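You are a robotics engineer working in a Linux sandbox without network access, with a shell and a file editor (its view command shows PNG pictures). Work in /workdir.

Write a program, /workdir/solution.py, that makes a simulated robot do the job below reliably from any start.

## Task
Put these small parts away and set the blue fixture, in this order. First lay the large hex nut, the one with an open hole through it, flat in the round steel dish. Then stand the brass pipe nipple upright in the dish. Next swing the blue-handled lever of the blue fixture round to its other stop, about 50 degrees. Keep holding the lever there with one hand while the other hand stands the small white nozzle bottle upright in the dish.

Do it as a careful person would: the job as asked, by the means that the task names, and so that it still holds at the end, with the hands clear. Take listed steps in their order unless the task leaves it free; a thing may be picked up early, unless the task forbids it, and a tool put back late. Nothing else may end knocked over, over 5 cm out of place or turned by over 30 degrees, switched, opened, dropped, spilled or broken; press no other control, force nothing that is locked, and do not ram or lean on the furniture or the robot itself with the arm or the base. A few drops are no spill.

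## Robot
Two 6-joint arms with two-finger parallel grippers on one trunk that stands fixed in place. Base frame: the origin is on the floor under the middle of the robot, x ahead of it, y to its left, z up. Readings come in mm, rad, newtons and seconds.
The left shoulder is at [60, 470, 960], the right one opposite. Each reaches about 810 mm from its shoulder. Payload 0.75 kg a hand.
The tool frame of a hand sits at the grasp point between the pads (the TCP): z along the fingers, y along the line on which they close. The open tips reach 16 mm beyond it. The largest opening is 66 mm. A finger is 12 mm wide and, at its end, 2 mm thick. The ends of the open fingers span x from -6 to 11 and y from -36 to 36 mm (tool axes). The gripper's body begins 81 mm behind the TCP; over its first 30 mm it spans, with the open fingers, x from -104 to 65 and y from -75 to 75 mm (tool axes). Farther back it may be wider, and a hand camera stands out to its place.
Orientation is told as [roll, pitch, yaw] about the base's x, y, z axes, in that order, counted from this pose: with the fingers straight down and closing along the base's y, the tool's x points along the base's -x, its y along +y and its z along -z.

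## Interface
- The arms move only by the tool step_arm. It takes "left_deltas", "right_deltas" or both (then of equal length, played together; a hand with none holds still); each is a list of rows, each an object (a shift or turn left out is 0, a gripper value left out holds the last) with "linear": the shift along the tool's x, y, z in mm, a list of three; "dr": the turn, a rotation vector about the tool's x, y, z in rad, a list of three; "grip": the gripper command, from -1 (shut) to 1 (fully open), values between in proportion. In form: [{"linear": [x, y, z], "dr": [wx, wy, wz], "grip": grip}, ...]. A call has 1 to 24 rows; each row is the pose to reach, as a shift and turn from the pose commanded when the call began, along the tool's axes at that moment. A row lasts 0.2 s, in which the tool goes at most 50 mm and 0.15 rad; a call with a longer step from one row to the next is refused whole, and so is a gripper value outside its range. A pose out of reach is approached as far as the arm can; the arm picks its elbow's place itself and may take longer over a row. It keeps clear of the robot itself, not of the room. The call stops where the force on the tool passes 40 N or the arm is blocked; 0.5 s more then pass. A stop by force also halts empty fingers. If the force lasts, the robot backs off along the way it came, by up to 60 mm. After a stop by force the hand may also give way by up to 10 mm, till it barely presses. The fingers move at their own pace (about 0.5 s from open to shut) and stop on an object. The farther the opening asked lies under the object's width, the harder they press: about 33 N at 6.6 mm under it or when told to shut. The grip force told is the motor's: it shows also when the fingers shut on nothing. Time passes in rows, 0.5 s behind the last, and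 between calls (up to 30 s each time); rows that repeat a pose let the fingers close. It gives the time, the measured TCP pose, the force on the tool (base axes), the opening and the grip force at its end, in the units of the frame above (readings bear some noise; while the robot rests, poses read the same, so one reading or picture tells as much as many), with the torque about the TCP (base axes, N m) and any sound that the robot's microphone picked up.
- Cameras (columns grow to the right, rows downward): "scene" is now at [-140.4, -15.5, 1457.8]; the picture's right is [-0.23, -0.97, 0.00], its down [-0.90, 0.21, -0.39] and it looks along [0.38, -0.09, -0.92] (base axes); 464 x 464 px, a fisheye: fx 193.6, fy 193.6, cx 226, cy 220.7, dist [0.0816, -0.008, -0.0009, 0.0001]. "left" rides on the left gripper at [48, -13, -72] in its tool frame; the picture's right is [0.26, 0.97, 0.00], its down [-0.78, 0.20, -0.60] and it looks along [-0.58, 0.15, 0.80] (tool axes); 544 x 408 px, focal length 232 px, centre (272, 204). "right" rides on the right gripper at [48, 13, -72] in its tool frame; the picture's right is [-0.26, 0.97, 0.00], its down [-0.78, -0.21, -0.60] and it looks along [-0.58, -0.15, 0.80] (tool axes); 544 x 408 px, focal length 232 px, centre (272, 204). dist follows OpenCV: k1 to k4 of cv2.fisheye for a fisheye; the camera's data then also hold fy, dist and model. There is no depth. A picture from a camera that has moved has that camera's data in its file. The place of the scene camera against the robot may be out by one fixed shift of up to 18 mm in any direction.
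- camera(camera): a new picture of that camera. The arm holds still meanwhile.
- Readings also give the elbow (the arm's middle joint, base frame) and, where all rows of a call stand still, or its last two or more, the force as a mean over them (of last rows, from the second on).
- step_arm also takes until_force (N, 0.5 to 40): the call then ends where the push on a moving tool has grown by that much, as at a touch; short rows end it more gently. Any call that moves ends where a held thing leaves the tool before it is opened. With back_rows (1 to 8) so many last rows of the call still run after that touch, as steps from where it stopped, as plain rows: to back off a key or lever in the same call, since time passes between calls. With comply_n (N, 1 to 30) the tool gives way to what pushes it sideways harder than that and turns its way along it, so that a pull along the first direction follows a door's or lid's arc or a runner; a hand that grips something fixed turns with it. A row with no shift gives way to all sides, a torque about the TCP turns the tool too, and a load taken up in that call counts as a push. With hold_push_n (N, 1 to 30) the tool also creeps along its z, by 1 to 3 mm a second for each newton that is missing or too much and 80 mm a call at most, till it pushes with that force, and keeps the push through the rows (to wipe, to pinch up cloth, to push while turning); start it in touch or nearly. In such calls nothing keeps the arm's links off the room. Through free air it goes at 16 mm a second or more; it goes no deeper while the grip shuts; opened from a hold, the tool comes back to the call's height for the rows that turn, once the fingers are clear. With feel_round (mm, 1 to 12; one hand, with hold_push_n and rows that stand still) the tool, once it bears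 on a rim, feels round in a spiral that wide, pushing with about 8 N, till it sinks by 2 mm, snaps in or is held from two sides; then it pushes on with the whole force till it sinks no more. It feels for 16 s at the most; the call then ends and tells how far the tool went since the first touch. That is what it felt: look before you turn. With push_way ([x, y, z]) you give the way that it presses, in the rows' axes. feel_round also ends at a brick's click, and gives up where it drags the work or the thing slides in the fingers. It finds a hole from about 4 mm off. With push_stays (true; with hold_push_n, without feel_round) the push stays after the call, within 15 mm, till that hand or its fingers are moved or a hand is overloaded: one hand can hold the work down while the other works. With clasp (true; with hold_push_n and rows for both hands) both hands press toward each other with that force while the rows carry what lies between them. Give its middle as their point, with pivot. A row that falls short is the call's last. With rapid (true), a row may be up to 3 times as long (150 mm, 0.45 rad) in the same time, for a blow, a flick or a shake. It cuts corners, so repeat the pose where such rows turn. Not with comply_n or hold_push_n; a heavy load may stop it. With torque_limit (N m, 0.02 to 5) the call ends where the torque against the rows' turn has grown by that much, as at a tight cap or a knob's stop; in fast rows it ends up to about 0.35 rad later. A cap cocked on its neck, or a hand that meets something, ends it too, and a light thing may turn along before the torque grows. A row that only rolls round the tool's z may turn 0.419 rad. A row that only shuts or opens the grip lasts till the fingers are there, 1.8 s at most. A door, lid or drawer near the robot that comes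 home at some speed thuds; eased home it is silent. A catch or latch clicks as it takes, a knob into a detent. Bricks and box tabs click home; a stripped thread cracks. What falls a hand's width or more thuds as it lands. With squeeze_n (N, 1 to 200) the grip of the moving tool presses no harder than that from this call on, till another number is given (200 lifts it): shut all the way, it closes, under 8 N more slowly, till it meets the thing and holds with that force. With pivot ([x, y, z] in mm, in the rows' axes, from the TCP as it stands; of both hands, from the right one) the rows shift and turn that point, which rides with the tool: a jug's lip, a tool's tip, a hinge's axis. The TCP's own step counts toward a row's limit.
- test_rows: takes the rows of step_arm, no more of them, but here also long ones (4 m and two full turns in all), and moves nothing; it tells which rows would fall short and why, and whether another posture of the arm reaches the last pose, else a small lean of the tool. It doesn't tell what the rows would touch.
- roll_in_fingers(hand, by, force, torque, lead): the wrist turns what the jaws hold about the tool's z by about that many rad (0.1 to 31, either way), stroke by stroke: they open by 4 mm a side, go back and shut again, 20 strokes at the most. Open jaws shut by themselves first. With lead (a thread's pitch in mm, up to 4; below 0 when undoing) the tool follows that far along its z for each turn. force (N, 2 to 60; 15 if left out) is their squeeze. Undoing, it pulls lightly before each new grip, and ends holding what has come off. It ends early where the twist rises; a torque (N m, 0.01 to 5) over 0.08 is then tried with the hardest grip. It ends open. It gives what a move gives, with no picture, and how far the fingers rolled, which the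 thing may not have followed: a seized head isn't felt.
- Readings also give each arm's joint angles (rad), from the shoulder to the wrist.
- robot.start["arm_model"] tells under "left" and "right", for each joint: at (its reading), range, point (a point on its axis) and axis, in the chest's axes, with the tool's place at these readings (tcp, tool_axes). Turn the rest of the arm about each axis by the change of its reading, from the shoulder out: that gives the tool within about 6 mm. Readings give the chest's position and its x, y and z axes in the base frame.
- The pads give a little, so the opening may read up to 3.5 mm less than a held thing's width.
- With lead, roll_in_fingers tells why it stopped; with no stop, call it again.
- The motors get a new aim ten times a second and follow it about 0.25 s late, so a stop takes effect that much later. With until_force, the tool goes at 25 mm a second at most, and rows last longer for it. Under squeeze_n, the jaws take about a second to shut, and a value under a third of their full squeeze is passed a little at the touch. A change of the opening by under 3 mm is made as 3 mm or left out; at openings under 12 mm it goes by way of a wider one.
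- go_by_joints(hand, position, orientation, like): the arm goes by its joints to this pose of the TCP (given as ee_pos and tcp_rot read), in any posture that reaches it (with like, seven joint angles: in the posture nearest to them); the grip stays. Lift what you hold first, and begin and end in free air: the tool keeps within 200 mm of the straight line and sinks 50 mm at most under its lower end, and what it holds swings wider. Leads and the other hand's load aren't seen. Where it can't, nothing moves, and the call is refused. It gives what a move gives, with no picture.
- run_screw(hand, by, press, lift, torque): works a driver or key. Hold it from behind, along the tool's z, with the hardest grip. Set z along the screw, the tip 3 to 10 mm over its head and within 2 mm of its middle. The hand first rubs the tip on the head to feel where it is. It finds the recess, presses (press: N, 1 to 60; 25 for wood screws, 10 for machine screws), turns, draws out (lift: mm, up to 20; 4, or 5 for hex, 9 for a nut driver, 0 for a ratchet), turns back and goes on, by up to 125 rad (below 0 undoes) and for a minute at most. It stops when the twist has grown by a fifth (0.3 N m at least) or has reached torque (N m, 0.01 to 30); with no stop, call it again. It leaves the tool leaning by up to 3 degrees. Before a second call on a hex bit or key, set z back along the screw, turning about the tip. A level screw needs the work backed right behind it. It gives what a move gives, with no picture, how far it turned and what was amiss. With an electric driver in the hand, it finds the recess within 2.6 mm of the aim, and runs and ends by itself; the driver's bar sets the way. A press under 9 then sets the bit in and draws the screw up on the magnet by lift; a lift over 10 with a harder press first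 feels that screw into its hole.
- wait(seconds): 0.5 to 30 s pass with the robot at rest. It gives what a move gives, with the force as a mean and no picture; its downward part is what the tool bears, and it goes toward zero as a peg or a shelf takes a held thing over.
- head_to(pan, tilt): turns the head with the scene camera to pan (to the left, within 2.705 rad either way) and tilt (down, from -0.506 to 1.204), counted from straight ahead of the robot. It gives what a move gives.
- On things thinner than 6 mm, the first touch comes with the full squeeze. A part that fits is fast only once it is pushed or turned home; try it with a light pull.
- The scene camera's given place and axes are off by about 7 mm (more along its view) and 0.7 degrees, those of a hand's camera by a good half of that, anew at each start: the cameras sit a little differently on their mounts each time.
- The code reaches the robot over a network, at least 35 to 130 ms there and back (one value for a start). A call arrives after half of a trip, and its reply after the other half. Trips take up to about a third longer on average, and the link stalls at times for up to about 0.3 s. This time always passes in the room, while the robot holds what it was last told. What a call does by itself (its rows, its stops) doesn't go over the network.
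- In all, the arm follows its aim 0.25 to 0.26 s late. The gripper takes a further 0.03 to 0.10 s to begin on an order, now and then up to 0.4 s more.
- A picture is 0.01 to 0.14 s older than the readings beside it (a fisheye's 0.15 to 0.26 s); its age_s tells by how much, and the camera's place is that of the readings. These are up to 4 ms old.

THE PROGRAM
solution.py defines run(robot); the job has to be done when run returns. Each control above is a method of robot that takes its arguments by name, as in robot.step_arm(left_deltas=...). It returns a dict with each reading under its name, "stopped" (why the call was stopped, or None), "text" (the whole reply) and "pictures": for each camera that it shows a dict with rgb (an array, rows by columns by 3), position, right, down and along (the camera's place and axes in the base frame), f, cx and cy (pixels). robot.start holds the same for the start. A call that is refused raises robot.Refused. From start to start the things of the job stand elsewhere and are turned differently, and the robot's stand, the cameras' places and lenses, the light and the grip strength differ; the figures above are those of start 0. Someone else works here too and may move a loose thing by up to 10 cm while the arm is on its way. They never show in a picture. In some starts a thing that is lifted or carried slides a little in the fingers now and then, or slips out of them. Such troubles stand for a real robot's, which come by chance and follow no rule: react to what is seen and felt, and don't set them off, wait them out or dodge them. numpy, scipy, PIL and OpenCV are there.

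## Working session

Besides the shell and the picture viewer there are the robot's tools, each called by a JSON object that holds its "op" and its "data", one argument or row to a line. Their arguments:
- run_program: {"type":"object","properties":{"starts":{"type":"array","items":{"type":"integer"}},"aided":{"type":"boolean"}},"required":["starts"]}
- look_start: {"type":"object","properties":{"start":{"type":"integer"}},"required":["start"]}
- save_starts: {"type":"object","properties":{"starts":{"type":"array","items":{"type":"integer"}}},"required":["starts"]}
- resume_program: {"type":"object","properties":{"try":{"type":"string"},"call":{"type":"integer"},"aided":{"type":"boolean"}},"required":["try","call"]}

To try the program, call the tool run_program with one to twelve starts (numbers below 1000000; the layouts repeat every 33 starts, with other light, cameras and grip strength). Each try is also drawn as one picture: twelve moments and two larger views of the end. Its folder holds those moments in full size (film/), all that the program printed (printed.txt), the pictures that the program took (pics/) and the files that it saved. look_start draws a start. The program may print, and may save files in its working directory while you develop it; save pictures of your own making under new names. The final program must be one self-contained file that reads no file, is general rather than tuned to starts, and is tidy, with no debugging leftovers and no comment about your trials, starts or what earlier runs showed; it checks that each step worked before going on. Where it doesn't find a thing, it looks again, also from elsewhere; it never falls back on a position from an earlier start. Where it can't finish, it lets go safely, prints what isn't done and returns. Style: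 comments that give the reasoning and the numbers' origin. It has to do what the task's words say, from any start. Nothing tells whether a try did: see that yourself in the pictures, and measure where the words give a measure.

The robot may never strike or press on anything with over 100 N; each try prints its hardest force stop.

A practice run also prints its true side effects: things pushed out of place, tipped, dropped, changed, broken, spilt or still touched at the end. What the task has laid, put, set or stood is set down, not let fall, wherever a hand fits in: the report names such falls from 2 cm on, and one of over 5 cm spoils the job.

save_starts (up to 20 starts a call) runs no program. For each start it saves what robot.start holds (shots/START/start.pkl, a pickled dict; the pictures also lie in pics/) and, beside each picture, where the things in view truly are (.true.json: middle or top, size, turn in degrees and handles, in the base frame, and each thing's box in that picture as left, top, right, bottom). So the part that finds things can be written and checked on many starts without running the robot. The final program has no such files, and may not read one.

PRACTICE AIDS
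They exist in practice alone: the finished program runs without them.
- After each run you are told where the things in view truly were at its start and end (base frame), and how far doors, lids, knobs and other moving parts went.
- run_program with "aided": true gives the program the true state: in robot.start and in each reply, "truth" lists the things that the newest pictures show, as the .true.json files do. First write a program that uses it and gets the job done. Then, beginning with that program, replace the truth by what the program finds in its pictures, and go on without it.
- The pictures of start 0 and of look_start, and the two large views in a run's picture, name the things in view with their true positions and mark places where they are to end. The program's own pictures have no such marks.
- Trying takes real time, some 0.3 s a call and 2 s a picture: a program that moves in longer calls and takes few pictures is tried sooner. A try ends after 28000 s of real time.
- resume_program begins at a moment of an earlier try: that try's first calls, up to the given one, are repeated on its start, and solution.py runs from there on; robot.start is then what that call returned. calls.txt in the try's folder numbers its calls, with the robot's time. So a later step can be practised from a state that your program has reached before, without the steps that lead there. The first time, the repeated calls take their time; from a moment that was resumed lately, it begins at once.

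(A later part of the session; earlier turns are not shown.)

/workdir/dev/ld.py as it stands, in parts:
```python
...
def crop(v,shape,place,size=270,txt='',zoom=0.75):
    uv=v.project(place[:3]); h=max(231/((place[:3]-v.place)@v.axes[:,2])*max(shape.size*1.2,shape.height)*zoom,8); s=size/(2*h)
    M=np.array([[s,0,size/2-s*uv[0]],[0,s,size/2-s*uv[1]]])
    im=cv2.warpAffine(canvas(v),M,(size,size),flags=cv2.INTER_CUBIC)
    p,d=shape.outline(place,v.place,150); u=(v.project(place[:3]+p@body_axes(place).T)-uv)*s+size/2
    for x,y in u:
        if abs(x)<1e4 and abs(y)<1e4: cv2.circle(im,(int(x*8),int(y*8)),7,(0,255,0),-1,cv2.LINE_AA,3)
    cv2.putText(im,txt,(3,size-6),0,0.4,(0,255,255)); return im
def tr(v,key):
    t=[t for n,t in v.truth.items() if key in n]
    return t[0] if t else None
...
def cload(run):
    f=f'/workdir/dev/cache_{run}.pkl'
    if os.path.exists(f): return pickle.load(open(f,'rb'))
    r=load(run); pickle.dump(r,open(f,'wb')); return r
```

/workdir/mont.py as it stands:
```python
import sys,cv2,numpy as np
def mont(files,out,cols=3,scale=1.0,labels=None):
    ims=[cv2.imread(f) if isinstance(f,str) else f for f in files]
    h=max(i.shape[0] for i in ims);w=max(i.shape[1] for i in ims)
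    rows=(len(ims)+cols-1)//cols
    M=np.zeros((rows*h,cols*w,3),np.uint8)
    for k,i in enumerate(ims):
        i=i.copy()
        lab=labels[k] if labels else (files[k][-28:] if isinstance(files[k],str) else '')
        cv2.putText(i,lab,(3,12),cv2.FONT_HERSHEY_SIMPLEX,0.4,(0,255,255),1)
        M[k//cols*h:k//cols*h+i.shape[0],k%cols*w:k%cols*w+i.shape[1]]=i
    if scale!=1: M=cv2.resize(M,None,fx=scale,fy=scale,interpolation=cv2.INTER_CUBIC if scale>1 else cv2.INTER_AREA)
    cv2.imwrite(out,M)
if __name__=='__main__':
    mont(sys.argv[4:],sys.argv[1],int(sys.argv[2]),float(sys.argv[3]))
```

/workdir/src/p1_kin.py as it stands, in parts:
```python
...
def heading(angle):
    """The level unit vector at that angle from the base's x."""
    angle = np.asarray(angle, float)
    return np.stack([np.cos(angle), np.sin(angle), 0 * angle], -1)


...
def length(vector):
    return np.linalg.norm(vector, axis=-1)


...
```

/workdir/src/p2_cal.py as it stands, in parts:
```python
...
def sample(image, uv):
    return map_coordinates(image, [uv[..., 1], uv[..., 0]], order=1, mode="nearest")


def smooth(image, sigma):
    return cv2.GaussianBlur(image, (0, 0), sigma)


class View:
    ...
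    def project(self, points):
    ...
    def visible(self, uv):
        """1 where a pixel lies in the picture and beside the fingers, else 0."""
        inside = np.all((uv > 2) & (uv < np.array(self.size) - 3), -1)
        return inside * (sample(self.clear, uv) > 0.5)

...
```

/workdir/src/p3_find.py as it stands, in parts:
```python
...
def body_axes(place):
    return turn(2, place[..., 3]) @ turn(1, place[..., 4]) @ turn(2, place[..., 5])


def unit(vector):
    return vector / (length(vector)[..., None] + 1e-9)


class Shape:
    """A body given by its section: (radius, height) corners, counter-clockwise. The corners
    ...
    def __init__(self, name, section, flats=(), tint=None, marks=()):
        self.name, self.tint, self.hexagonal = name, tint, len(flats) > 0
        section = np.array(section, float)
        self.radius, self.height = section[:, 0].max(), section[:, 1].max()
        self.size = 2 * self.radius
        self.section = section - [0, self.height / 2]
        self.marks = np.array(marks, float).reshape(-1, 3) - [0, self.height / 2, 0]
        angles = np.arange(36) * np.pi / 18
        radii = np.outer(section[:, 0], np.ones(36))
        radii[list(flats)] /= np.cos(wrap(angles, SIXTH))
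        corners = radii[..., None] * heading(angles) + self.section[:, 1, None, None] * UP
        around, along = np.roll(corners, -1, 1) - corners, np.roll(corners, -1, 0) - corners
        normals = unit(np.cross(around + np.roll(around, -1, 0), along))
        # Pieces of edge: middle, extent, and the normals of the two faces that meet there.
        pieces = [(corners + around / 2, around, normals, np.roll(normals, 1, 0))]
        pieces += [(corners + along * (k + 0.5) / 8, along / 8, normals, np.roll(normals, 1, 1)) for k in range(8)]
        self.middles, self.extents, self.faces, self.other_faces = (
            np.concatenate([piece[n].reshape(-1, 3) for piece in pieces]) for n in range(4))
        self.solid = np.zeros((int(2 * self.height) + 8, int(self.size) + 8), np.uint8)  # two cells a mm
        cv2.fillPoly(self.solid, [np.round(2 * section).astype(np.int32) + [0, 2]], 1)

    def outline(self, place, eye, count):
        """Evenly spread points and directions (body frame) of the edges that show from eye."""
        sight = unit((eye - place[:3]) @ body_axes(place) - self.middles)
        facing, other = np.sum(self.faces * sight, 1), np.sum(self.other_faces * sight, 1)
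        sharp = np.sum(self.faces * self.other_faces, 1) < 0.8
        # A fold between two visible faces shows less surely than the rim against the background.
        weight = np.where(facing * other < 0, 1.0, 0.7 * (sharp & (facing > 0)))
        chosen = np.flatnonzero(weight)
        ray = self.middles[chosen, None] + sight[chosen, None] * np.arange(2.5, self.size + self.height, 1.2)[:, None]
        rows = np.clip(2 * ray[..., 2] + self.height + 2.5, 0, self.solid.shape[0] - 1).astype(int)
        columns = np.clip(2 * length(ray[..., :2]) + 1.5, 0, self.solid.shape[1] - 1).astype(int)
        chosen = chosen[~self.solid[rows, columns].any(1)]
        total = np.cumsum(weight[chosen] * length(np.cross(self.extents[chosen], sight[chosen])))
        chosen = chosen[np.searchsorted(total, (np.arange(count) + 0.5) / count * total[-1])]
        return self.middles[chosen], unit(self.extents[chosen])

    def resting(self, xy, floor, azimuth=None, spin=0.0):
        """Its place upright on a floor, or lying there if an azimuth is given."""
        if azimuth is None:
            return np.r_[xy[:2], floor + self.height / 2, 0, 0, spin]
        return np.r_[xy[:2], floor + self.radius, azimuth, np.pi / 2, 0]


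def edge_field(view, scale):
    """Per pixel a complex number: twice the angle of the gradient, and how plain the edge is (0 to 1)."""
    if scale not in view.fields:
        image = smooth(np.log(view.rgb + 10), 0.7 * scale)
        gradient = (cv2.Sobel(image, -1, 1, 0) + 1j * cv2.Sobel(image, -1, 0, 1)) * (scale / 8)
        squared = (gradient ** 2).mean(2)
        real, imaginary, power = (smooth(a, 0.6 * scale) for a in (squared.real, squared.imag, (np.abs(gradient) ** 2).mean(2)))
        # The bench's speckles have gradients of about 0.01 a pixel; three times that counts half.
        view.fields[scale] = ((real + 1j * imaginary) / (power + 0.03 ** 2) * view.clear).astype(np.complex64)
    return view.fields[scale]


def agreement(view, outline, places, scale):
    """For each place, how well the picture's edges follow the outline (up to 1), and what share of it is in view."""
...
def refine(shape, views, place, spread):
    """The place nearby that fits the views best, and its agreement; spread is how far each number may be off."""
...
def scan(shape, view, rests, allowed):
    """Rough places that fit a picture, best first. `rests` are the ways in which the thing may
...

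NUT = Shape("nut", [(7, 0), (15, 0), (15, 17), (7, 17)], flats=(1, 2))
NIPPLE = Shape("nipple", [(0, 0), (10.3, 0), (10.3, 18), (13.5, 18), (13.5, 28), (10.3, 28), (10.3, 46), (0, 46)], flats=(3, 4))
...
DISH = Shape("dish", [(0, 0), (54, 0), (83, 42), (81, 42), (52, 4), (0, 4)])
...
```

View /workdir/v/a.png

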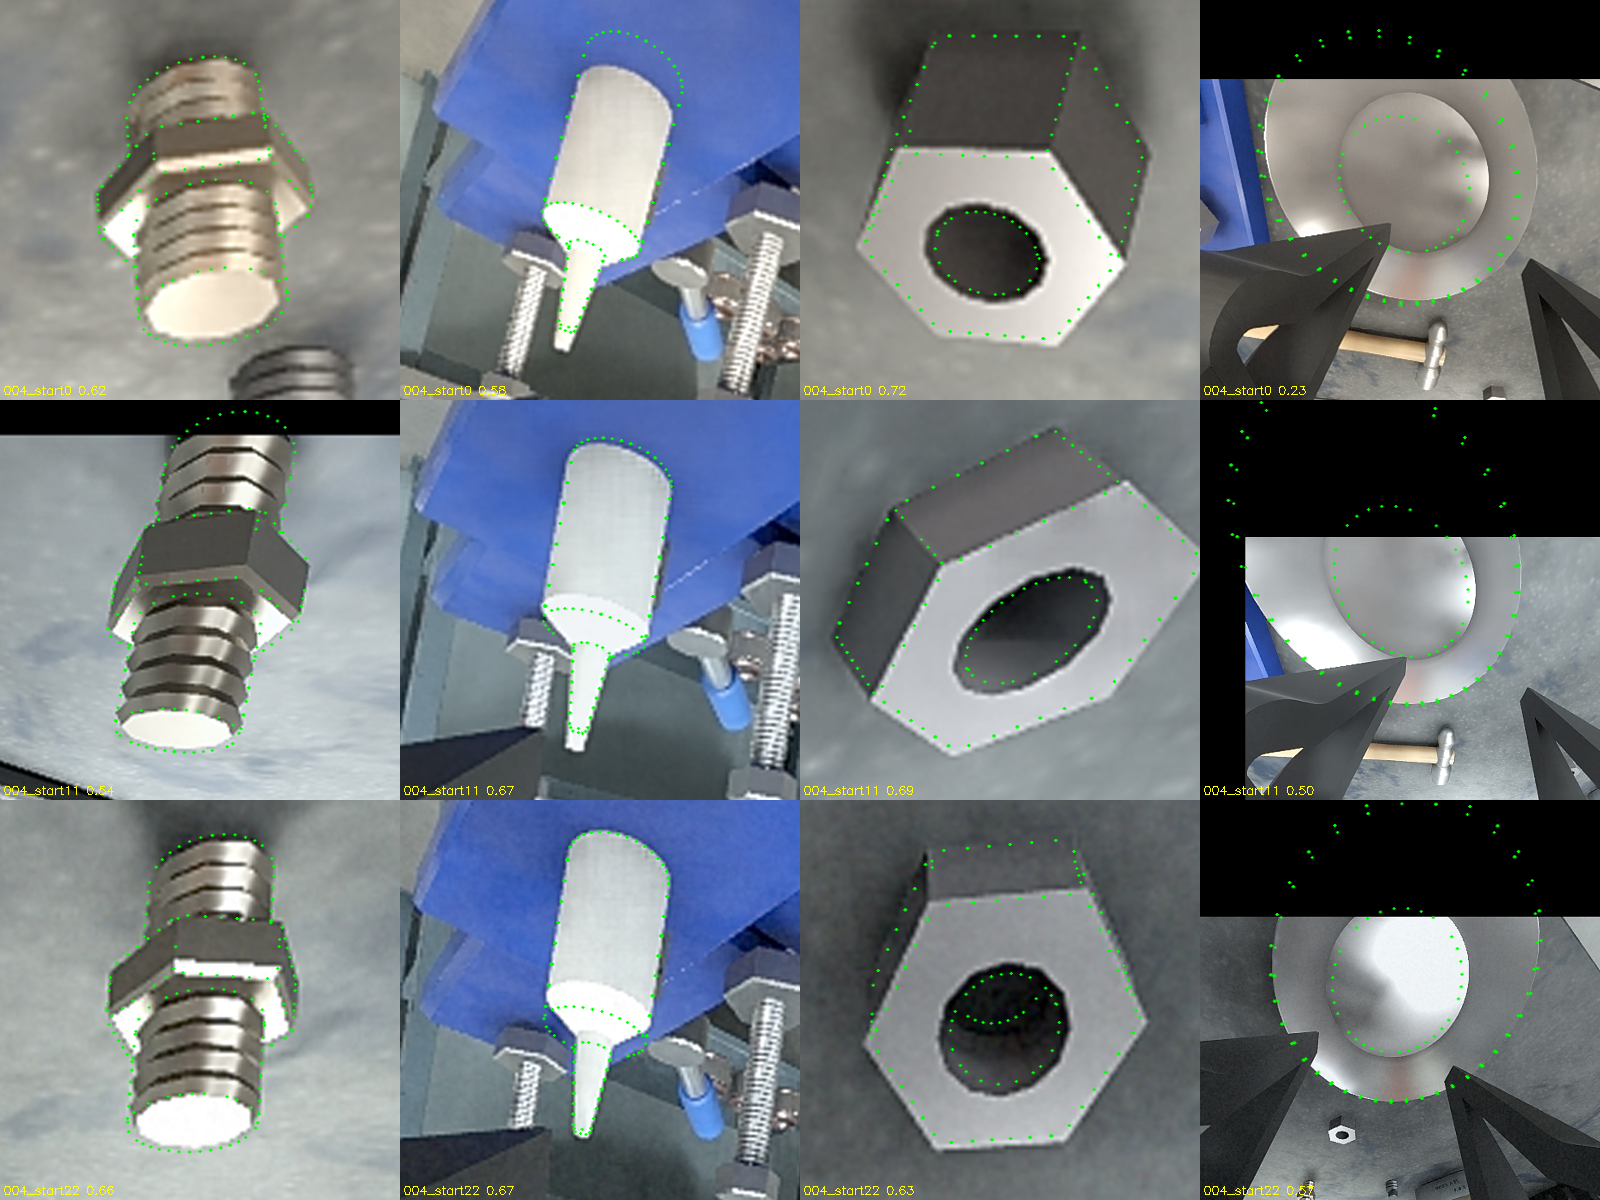

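```bash
cd /workdir; python3 - <<'E'
s=open('/workdir/src/p3_find.py').read()
s=s.replace("""        view.fields[scale] = ((real + 1j * imaginary) / (power + 0.03 ** 2) * view.clear).astype(np.complex64)
""","""        # Measuring against the strongest gradient nearby makes the field peak on the edge itself.
        power = (power + cv2.dilate(power, np.ones((2 * scale + 1,) * 2, np.uint8))) / 2
        view.fields[scale] = ((real + 1j * imaginary) / (power + 0.03 ** 2) * view.clear).astype(np.complex64)
""")
open('/workdir/src/p3_find.py','w').write(s)
E
cat > dev/b7.py <<'E'
exec(open('/workdir/dev/ld.py').read())
D={r:cload(r) for r in ('004_start0','004_start11','004_start22','005_start12','005_start1','006_start0')}
def obs(shape,floor,dmax,n):
    O=[]
    for run,(C,V,T) in D.items():
      for h in ('left','right'):
        if run=='005_start1' and h=='right': continue
        L=[]
        for v in V[h]:
            t=tr(v,shape.name)
            if not t or t.get('tilt',0)>2 or v.opening<45: continue
            c=np.array(t['centre']); uv=v.project(c)
            if shape is DISH and c[2]>903: continue
            if v.visible(uv[None])[0] and (uv>25).all() and uv[0]<500 and length(c-v.place)<dmax: L.append((length(c-v.place),v,c))
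        L.sort(key=lambda a:a[0])
        for d,v,c in L[:n]:
            cand=scan(shape,v,[shape.resting(c,C[h].bench+floor,spin=s) for s in ((0,.35,.7) if shape.hexagonal else (0,))],lambda p:length(p[:,:2]-c[:2])<30)
            if cand:
                p,f=refine(shape,[v],cand[0],[3,3,0,0,0,.2]); O.append([v,p])
    return O
def tune(make,x,floor,dmax,n):
    x=np.array(x,float); O=obs(make(x),floor,dmax,n); print(len(O),'views')
    def val(x,keep=False):
        s=make(x); tot=[]
        for o in O:
            p,f=refine(s,[o[0]],o[1],[1.2,1.2,0,0,0,.05]); tot.append(f)
            if keep:o[1]=p
        return np.mean(tot)
    best=val(x,True)
    for step in (2,1,.5):
        for i in range(len(x)):
            for sg in (1,-1):
                while True:
                    y=x.copy(); y[i]+=sg*step; f=val(y)
                    if f>best+1e-3: x=y; best=val(x,True)
                    else: break
        print(x,best,flush=True)
    return [crop(v,make(x),p,300) for v,p in O[::max(1,len(O)//5)][:5]]
ims=[]
ims+=tune(lambda x:Shape('bottle',[(0,0),(x[0],0),(x[0],x[1]),(x[2],x[3]),(x[4],75),(0,75)]),[14,43,5,50,2.3],85,260,2)
ims+=tune(lambda x:Shape('dish',[(0,0),(x[0]+2,0),(x[1],42),(x[1]-1,42),(x[0],x[2]),(0,x[2])]),[56,83,4],0,300,3)
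ims+=tune(lambda x:Shape('nut',[(x[0],0),(x[1],0),(x[1],17),(x[0],17)],flats=(1,2)),[8,15],0,220,3)
ims+=tune(lambda x:Shape('nipple',[(0,0),(x[0],0),(x[0],23-x[1]),(x[2],23-x[1]),(x[2],23+x[1]),(x[0],23+x[1]),(x[0],46-x[4]),(x[3],46),(0,46)],flats=(3,4)),[10.3,5,13.5,9,2],0,260,3)
mont(ims,'v/a.png',5)
E
time python3 dev/b7.py
```

```text
5 views
[14.  41.   5.  50.   2.3] 0.7687157519107972
[14.  40.   5.  50.   2.3] 0.7806954320886981
[14.  40.   5.  50.   2.3] 0.7806954320886981
13 views
[58. 85.  4.] 0.5374279358252182
[58. 84.  4.] 0.5505884607570964
[58.  84.5  4. ] 0.5614765922873116
12 views
[ 8. 15.] 0.43476489042731264
[ 8. 16.] 0.6690623930412566
[ 8.5 16. ] 0.6729740995046286
11 views
[10.3  5.  13.5  7.   2. ] 0.38709799349555324
[10.3  5.  13.5  7.   2. ] 0.38709799349555324
[ 9.8  4.5 13.5  7.   2. ] 0.39681595815822895
real	0m41.353s
user	0m45.975s
sys	0m2.134s
```

View /workdir/v/a.png

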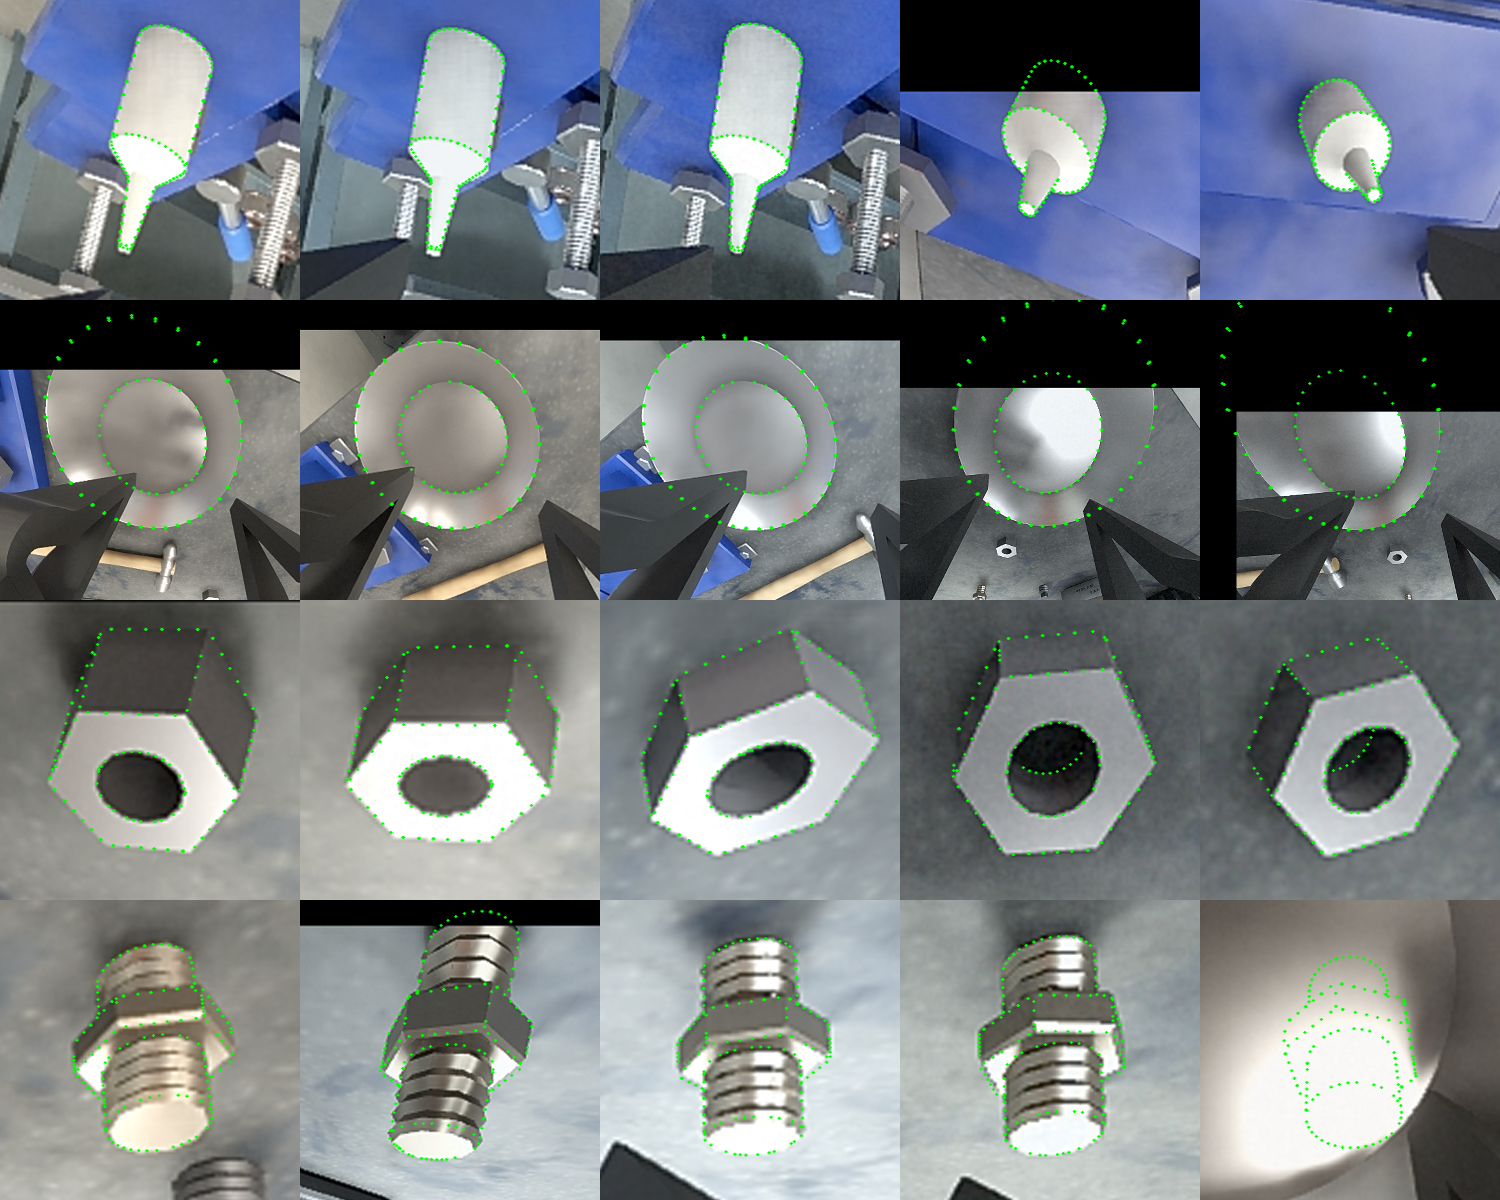

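```bash
cd /workdir; python3 - <<'E'
s=open('/workdir/src/p3_find.py').read()
a=s.index('NUT = Shape'); 
s=s[:a]+'''NUT = Shape("nut", [(8.5, 0), (16, 0), (16, 17), (8.5, 17)], flats=(1, 2))
NIPPLE = Shape("nipple", [(0, 0), (9, 0), (10, 2), (10, 6), (10, 10), (10, 14), (10, 18), (13.5, 18), (13.5, 28),
                          (10, 28), (10, 32), (10, 36), (10, 40), (10, 44), (9, 46), (0, 46)], flats=(7, 8))
BOTTLE = Shape("bottle", [(0, 0), (14, 0), (14, 40), (5, 50), (2.3, 75), (0, 75)])
DISH = Shape("dish", [(0, 0), (60, 0), (84.5, 42), (83.5, 42), (58, 4), (0, 4)])
PLUG = Shape("plug", [(0, 0), (12.5, 0), (12.5, 17), (7, 17), (7, 28), (0, 28)])
LEVER = Shape("lever", [(0, 0), (6, 0), (6, 60), (14, 60), (14, 130), (0, 130)])
'''
s=s.replace("""        sharp = np.sum(self.faces * self.other_faces, 1) < 0.8
        # A fold between two visible faces shows less surely than the rim against the background.
        weight = np.where(facing * other < 0, 1.0, 0.7 * (sharp & (facing > 0)))
""","""        weight = np.where(facing * other < 0, 1.0, self.folds * (facing > 0))
""")
s=s.replace("""        self.solid = np.zeros""","""        # A fold between two visible faces shows less surely than the rim against the background.
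        # A section's corner on a straight wall stands for the line of a thread.
        bend = np.sum(self.faces * self.other_faces, 1)
        self.folds = np.where(bend < 0.85, 0.7, 0.35 * (bend > 0.999) * (np.arange(len(bend)) < radii.size))
        self.solid = np.zeros""")
open('/workdir/src/p3_find.py','w').write(s)
s=open('/workdir/dev/b7.py').read()
s=s[:s.index('ims=[]')].replace(",'006_start0'","")+'''
def mk(x):
    r,h,p,o,rt=x[0],x[1],x[2]/2,x[3],x[4]
    top=[(r,23+h)]+[(r,46-o-p*k) for k in (3,2,1,0) if 46-o-p*k>23+h+.5]+[(rt,46),(0,46)]
    bot=[(a,46-b) for a,b in top[::-1]]
    return Shape('nipple',bot+[(x[5],23-h),(x[5],23+h)]+top,flats=(len(bot),len(bot)+1))
ims=tune(mk,[10,5,8,2,9,13.5],0,330,5)
def obs2():
    out=[]
    for run,(C,V,T) in D.items():
        dy=T['hammer']['centre'][1]-30
        c=np.array([654,441+dy,894.]); L=[]
        for v in V['left']:
            uv=v.project(c)
            if v.visible(uv[None])[0] and (uv>25).all() and uv[0]<520 and length(c-v.place)<260: L.append((length(c-v.place),v))
        L.sort(key=lambda a:a[0])
        for d,v in L[:2]:
            cand=scan(PLUG,v,[PLUG.resting(c,C['left'].bench)],lambda p:length(p[:,:2]-c[:2])<30)
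            p,f=refine(PLUG,[v],cand[0],[3,3,0,0,0,0]); out.append(crop(v,PLUG,p,300,'%.2f'%f,1))
    return out
ims+=obs2()[:5]
C,V,T=cload('006_start0')
for v in V['right'][:6]:
    c=np.array([475,-350,896.])+87*heading(-.838)
    if not v.visible(v.project(c)[None])[0]: continue
    p,f=refine(LEVER,[v],np.r_[c,-.838,np.pi/2,0],[4,4,0,.05,0,0]); print(p,f); ims.append(crop(v,LEVER,p,300,'%.2f'%f,.7))
mont(ims,'v/a.png',5)
'''
open('/workdir/dev/b8.py','w').write(s)
E
time python3 dev/b8.py
```

```text
14 views
[10.   5.  14.   2.   9.  13.5] 0.4455789246776286
[10.   4.  15.   2.   9.  13.5] 0.4577254210784441
[10.   4.  15.   2.   8.5 13.5] 0.47005504743074017
[ 541.4 -411.8  896.    -0.8    1.6    0. ] 0.35725211028846104
[ 534.9 -419.4  896.    -0.9    1.6    0. ] 0.4884653082514491
[ 534.3 -422.9  896.    -0.8    1.6    0. ] 0.5023891760496375
real	0m17.765s
user	0m19.445s
sys	0m0.595s
```

View /workdir/v/a.png

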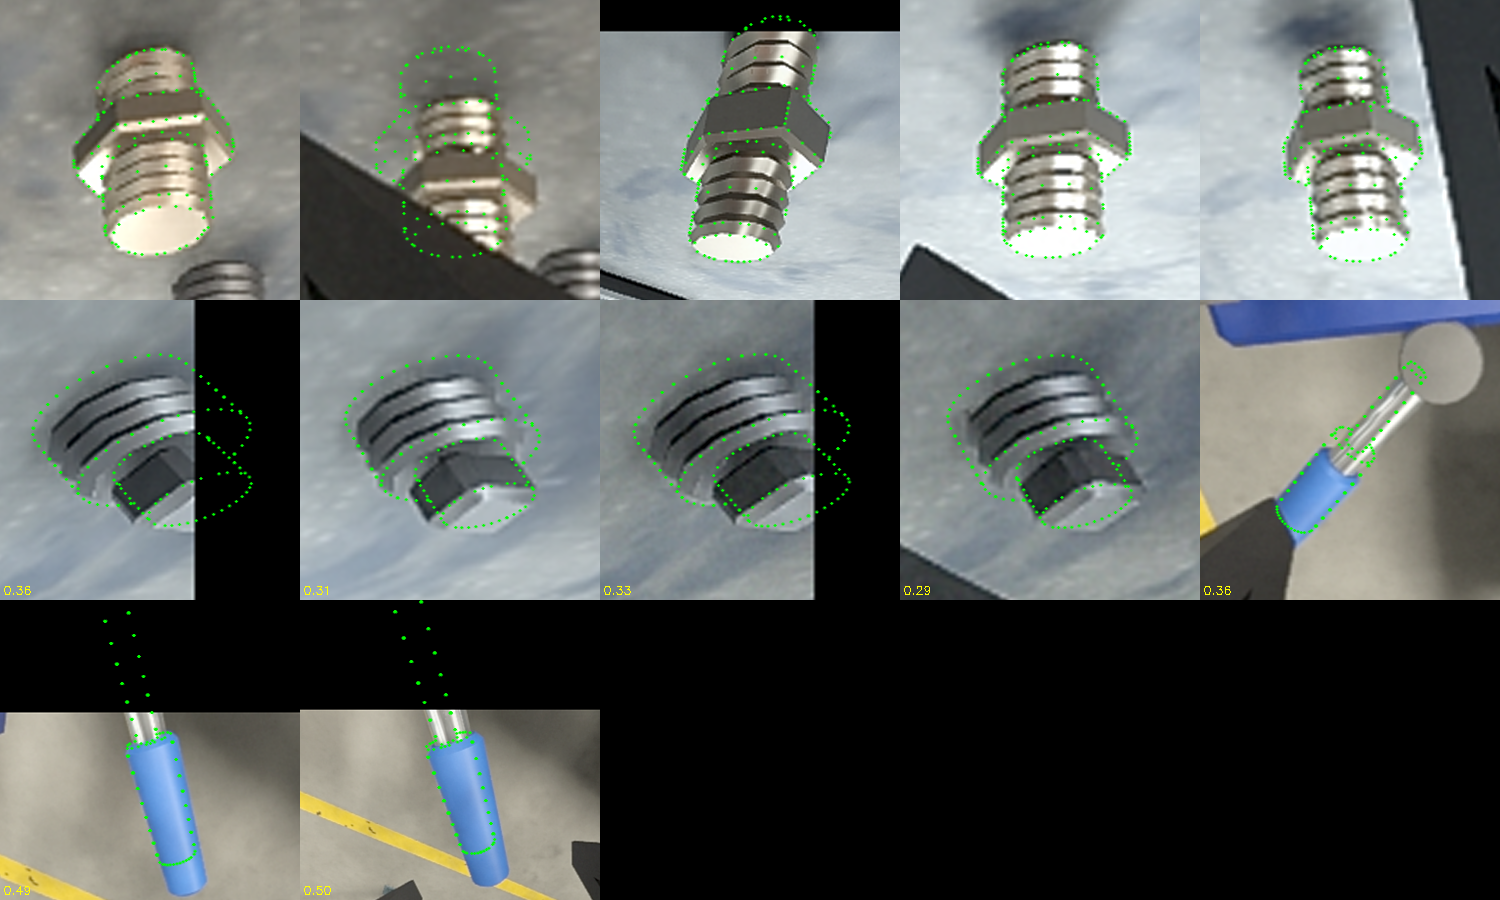

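```bash
cd /workdir; python3 - <<'E'
s=open('/workdir/src/p3_find.py').read()
a=s.index('NUT = Shape'); 
s=s[:a]+'''def tint_contrast(shape, view, place):
    """How much more of its tint shows on the thing's axis than beside it."""
    axis = body_axes(place)[:, 2]
    across = unit(np.cross(axis, place[:3] - view.place))
    points = place[:3] + shape.marks[:, 1:2] * axis
    uv = view.project(points + np.array([0, 1, -1])[:, None, None] * shape.marks[:, :1] * across)
    on, *beside = np.where(view.visible(uv) > 0, sample(smooth(np.log(view.rgb + 10) @ np.float32(shape.tint), 0.8), uv), np.nan)
    steps = (on - np.array(beside)).ravel()
    return np.median(steps[np.isfinite(steps)]) if np.isfinite(steps).any() else 0.0


NUT = Shape("nut", [(8.5, 0), (16, 0), (16, 17), (8.5, 17)], flats=(1, 2), tint=(0, -1, 0), marks=[(12, 17)])
NIPPLE = Shape("nipple", [(0, 0), (8.5, 0), (10, 2), (10, 4.5), (10, 9), (10, 13.5), (10, 18.5), (13.5, 18.5), (13.5, 27.5),
                          (10, 27.5), (10, 32.5), (10, 37), (10, 41.5), (10, 44), (8.5, 46), (0, 46)], flats=(7, 8),
               tint=(1, 0, -1), marks=[(21, h) for h in range(6, 46, 4)])
BOTTLE = Shape("bottle", [(0, 0), (14, 0), (14, 40), (5, 50), (2.3, 75), (0, 75)], tint=(1, 0, 0), marks=[(20, h) for h in range(8, 46, 5)])
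DISH = Shape("dish", [(0, 0), (60, 0), (84.5, 42), (83.5, 42), (58, 4), (0, 4)], tint=(0, 0, 0), marks=[(0, 0)])
PLUG = Shape("plug", [(0, 0), (11, 0), (11, 4), (11, 8), (11, 12), (11, 16), (8, 16), (8, 28), (0, 28)], tint=(0, 0, 0), marks=[(0, 0)])
LEVER = Shape("lever", [(0, 0), (9, 0), (9, 55), (14.5, 55), (14.5, 140), (0, 140)], tint=(-1, 0, 1), marks=[(22, h) for h in range(62, 135, 10)])
'''
s=s.replace("np.array(marks, float).reshape(-1, 3) - [0, self.height / 2, 0]","np.array(marks, float).reshape(-1, 2) - [0, self.height / 2]")
open('/workdir/src/p3_find.py','w').write(s)
E
cat > dev/b9.py <<'E'
exec(open('/workdir/dev/ld.py').read())
D={r:cload(r) for r in ('004_start0','004_start11','004_start22','005_start12','005_start1','005_start18')}
allowed=lambda p:(p[:,0]>270)&(p[:,0]<900)&(p[:,1]>-250)&(p[:,1]<700)
for shape,floor in ((NUT,0),(NIPPLE,0),(DISH,0),(BOTTLE,85),(PLUG,0)):
    if shape.name not in sys.argv: continue
    TP=[];FP=[];miss=0; t0=time.time(); n=0
    for run,(C,V,T) in D.items():
        for k,v in enumerate(V['left']):
            if len(V['left'])>10 and k%3: continue
            t=tr(v,shape.name) or [t for nn,t in T.items() if shape.name in nn]
            if shape is PLUG: c=np.array([654,441+T['hammer']['centre'][1]-30,894.])
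            else: c=np.array((t if isinstance(t,dict) else t[0])['centre'])
            n+=1
            cand=scan(shape,v,[shape.resting(c,C['left'].bench+floor,spin=s) for s in ((0,.35,.7) if shape.hexagonal else (0,))],allowed)
            got=False
            for r,p in enumerate(cand[:6]):
                p,f=refine(shape,[v],p,[3,3,1,0,0,.2*shape.hexagonal]); rec=(f,tint_contrast(shape,v,p),length(p[:3]-v.place),agreement(v,shape.outline(p,v.place,90),p[None],1)[1][0],r,v,p,run[9:]+'/%d'%k)
                if length(p[:2]-c[:2])<28:
                    if not got: TP.append(rec)
                    got=True
                elif not (shape is DISH and length(p[:2]-c[:2])<60): FP.append(rec)
            if not got and v.visible(v.project(c)[None])[0] and length(c-v.place)<17*shape.size: miss+=1; print('miss',run,k,int(length(c-v.place)))
    print(shape.name,'miss',miss,'time/view %.2f'%((time.time()-t0)/n))
    TP.sort(key=lambda a:a[0]); FP.sort(key=lambda a:-a[0])
    f=lambda L:' | '.join('%.2f %.2f d%d v%.1f r%d'%a[:5] for a in L)
    print(' T',len(TP),f(TP)); print(' F',f(FP[:20]))
    mont([crop(a[5],shape,a[6],200,'%.2f %.2f '%a[:2]+a[7]) for a in TP[:8]+FP[:8]],f'v/{shape.name}.png',8)
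E
(python3 dev/b9.py nut dish bottle > v/o1.txt &  python3 dev/b9.py nipple plug > v/o2.txt; wait); cat v/o1.txt v/o2.txt; python3 mont.py v/a.png 1 1 v/nut.png v/nipple.png v/dish.png v/bottle.png
```

```text
nut miss 0 time/view 1.19
 T 24 0.42 0.57 d544 v1.0 r0 | 0.45 0.74 d452 v1.0 r0 | 0.50 0.77 d447 v1.0 r0 | 0.53 1.62 d475 v0.7 r0 | 0.53 0.00 d484 v0.6 r1 | 0.57 1.59 d414 v1.0 r0 | 0.59 1.72 d356 v1.0 r0 | 0.60 1.45 d425 v1.0 r0 | 0.62 1.44 d444 v1.0 r0 | 0.63 1.37 d330 v1.0 r0 | 0.63 1.31 d248 v1.0 r0 | 0.63 1.44 d495 v0.8 r0 | 0.64 1.27 d252 v1.0 r0 | 0.65 1.63 d340 v1.0 r0 | 0.66 1.96 d185 v0.9 r0 | 0.66 1.32 d269 v1.0 r0 | 0.68 1.52 d305 v0.8 r0 | 0.69 1.68 d299 v1.0 r0 | 0.69 1.53 d250 v1.0 r0 | 0.69 0.00 d265 v0.7 r0 | 0.69 1.63 d303 v1.0 r0 | 0.70 1.82 d218 v0.8 r0 | 0.71 1.67 d163 v1.0 r0 | 0.74 1.22 d313 v0.9 r0
 F 0.42 0.24 d347 v1.0 r0 | 0.42 0.15 d347 v1.0 r1 | 0.41 -0.42 d409 v1.0 r3 | 0.40 0.22 d354 v1.0 r0 | 0.36 0.11 d531 v0.6 r3 | 0.34 -0.08 d329 v0.6 r3 | 0.33 0.43 d297 v0.9 r2 | 0.33 -0.01 d191 v1.0 r0 | 0.32 0.08 d418 v1.0 r0 | 0.32 0.05 d453 v0.9 r1 | 0.32 -1.04 d434 v1.0 r1 | 0.31 -0.02 d470 v1.0 r0 | 0.31 0.06 d507 v1.0 r1 | 0.31 0.00 d503 v0.8 r4 | 0.30 -0.04 d341 v1.0 r2 | 0.30 -0.00 d490 v1.0 r0 | 0.30 -0.00 d492 v1.0 r1 | 0.30 -0.31 d538 v1.0 r3 | 0.30 1.28 d137 v1.0 r1 | 0.30 -0.08 d402 v0.9 r5
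dish miss 0 time/view 0.56
 T 18 0.22 0.00 d239 v0.5 r4 | 0.30 0.00 d282 v0.3 r2 | 0.37 0.00 d371 v0.5 r2 | 0.60 0.00 d396 v0.9 r0 | 0.62 0.00 d371 v1.0 r0 | 0.62 0.00 d340 v0.9 r0 | 0.62 0.00 d256 v0.5 r0 | 0.67 0.00 d251 v0.6 r0 | 0.68 0.00 d182 v0.7 r2 | 0.69 0.00 d251 v0.9 r0 | 0.69 0.00 d184 v0.8 r0 | 0.73 0.00 d268 v0.9 r0 | 0.74 0.00 d302 v1.0 r0 | 0.74 0.00 d372 v0.5 r0 | 0.74 0.00 d282 v1.0 r0 | 0.74 0.00 d165 v0.6 r0 | 0.75 0.00 d195 v0.5 r1 | 0.77 0.00 d310 v0.9 r0
 F 0.45 0.00 d557 v0.5 r3 | 0.45 0.00 d527 v0.5 r5 | 0.45 0.00 d342 v0.4 r5 | 0.43 0.00 d325 v0.7 r0 | 0.42 0.00 d392 v0.8 r0 | 0.41 0.00 d834 v1.0 r1 | 0.40 0.00 d290 v0.8 r1 | 0.40 0.00 d694 v0.8 r0 | 0.40 0.00 d622 v0.7 r1 | 0.39 0.00 d489 v0.3 r5 | 0.39 0.00 d602 v0.9 r0 | 0.39 0.00 d279 v1.0 r0 | 0.39 0.00 d604 v1.0 r1 | 0.38 0.00 d442 v0.9 r2 | 0.38 0.00 d666 v0.7 r2 | 0.38 0.00 d571 v1.0 r2 | 0.38 0.00 d233 v0.9 r1 | 0.38 0.00 d375 v0.7 r1 | 0.37 0.00 d531 v1.0 r1 | 0.37 0.00 d604 v0.6 r3
miss 004_start0 12 283
miss 004_start22 21 288
nipple miss 2 time/view 1.61
 T 9 0.19 0.24 d403 v1.0 r0 | 0.23 0.17 d411 v1.0 r0 | 0.26 0.24 d395 v1.0 r1 | 0.29 0.18 d391 v1.0 r0 | 0.32 0.22 d372 v1.0 r0 | 0.36 0.22 d351 v1.0 r0 | 0.42 0.25 d234 v1.0 r0 | 0.43 0.32 d113 v0.9 r0 | 0.45 0.22 d209 v1.0 r0
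 F 0.30 0.00 d363 v1.0 r4 | 0.29 0.21 d372 v0.7 r0 | 0.29 -0.58 d240 v0.7 r0 | 0.27 0.04 d314 v1.0 r5 | 0.27 0.00 d214 v0.5 r4 | 0.27 0.07 d246 v0.7 r2 | 0.26 0.03 d337 v1.0 r0 | 0.26 0.05 d454 v1.0 r1 | 0.26 0.28 d433 v0.8 r3 | 0.26 0.07 d267 v0.6 r5 | 0.25 0.69 d301 v1.0 r4 | 0.25 0.56 d292 v1.0 r1 | 0.25 0.00 d417 v0.8 r0 | 0.25 -0.06 d335 v0.7 r3 | 0.25 0.19 d427 v1.0 r1 | 0.25 -0.26 d309 v0.5 r3 | 0.25 0.10 d311 v0.7 r3 | 0.24 -0.07 d348 v0.8 r2 | 0.24 0.00 d410 v1.0 r2 | 0.24 -0.03 d323 v1.0 r1
plug miss 0 time/view 0.43
 T 6 0.28 0.00 d216 v0.6 r2 | 0.29 0.00 d352 v1.0 r0 | 0.31 0.00 d364 v1.0 r0 | 0.40 0.00 d223 v0.7 r1 | 0.40 0.00 d229 v0.8 r3 | 0.41 0.00 d347 v0.6 r2
 F 0.40 0.00 d278 v1.0 r0 | 0.40 0.00 d242 v0.5 r4 | 0.38 0.00 d244 v1.0 r0 | 0.37 0.00 d239 v1.0 r0 | 0.37 0.00 d269 v0.5 r3 | 0.36 0.00 d244 v1.0 r0 | 0.36 0.00 d253 v0.8 r0 | 0.35 0.00 d207 v1.0 r2 | 0.34 0.00 d257 v0.6 r1 | 0.34 0.00 d277 v1.0 r0 | 0.33 0.00 d364 v1.0 r0 | 0.32 0.00 d284 v0.5 r4 | 0.32 0.00 d369 v1.0 r0 | 0.32 0.00 d237 v1.0 r0 | 0.31 0.00 d355 v0.7 r2 | 0.31 0.00 d312 v0.5 r2 | 0.30 0.00 d358 v0.7 r3 | 0.30 0.00 d320 v0.9 r1 | 0.30 0.00 d348 v0.7 r1 | 0.30 0.00 d339 v1.0 r0Traceback (most recent call last):
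  File "/workdir/dev/b9.py", line 14, in <module>
    cand=scan(shape,v,[shape.resting(c,C['left'].bench+floor,spin=s) for s in ((0,.35,.7) if shape.hexagonal else (0,))],allowed)
  File "<string>", line 464, in scan
  File "<string>", line 390, in outline
IndexError: index -1 is out of bounds for axis 0 with size 0
[ WARN:0@0.052] global loadsave.cpp:275 findDecoder imread_('v/bottle.png'): can't open/read file: check file path/integrity
Traceback (most recent call last):
  File "/workdir/mont.py", line 15, in <module>
    mont(sys.argv[4:],sys.argv[1],int(sys.argv[2]),float(sys.argv[3]))
    ~~~~^^^^^^^^^^^^^^^^^^^^^^^^^^^^^^^^^^^^^^^^^^^^^^^^^^^^^^^^^^^^^^
  File "/workdir/mont.py", line 4, in mont
    h=max(i.shape[0] for i in ims);w=max(i.shape[1] for i in ims)
  File "/workdir/mont.py", line 4, in <genexpr>
    h=max(i.shape[0] for i in ims);w=max(i.shape[1] for i in ims)
          ^^^^^^^
AttributeError: 'NoneType' object has no attribute 'shape'
```

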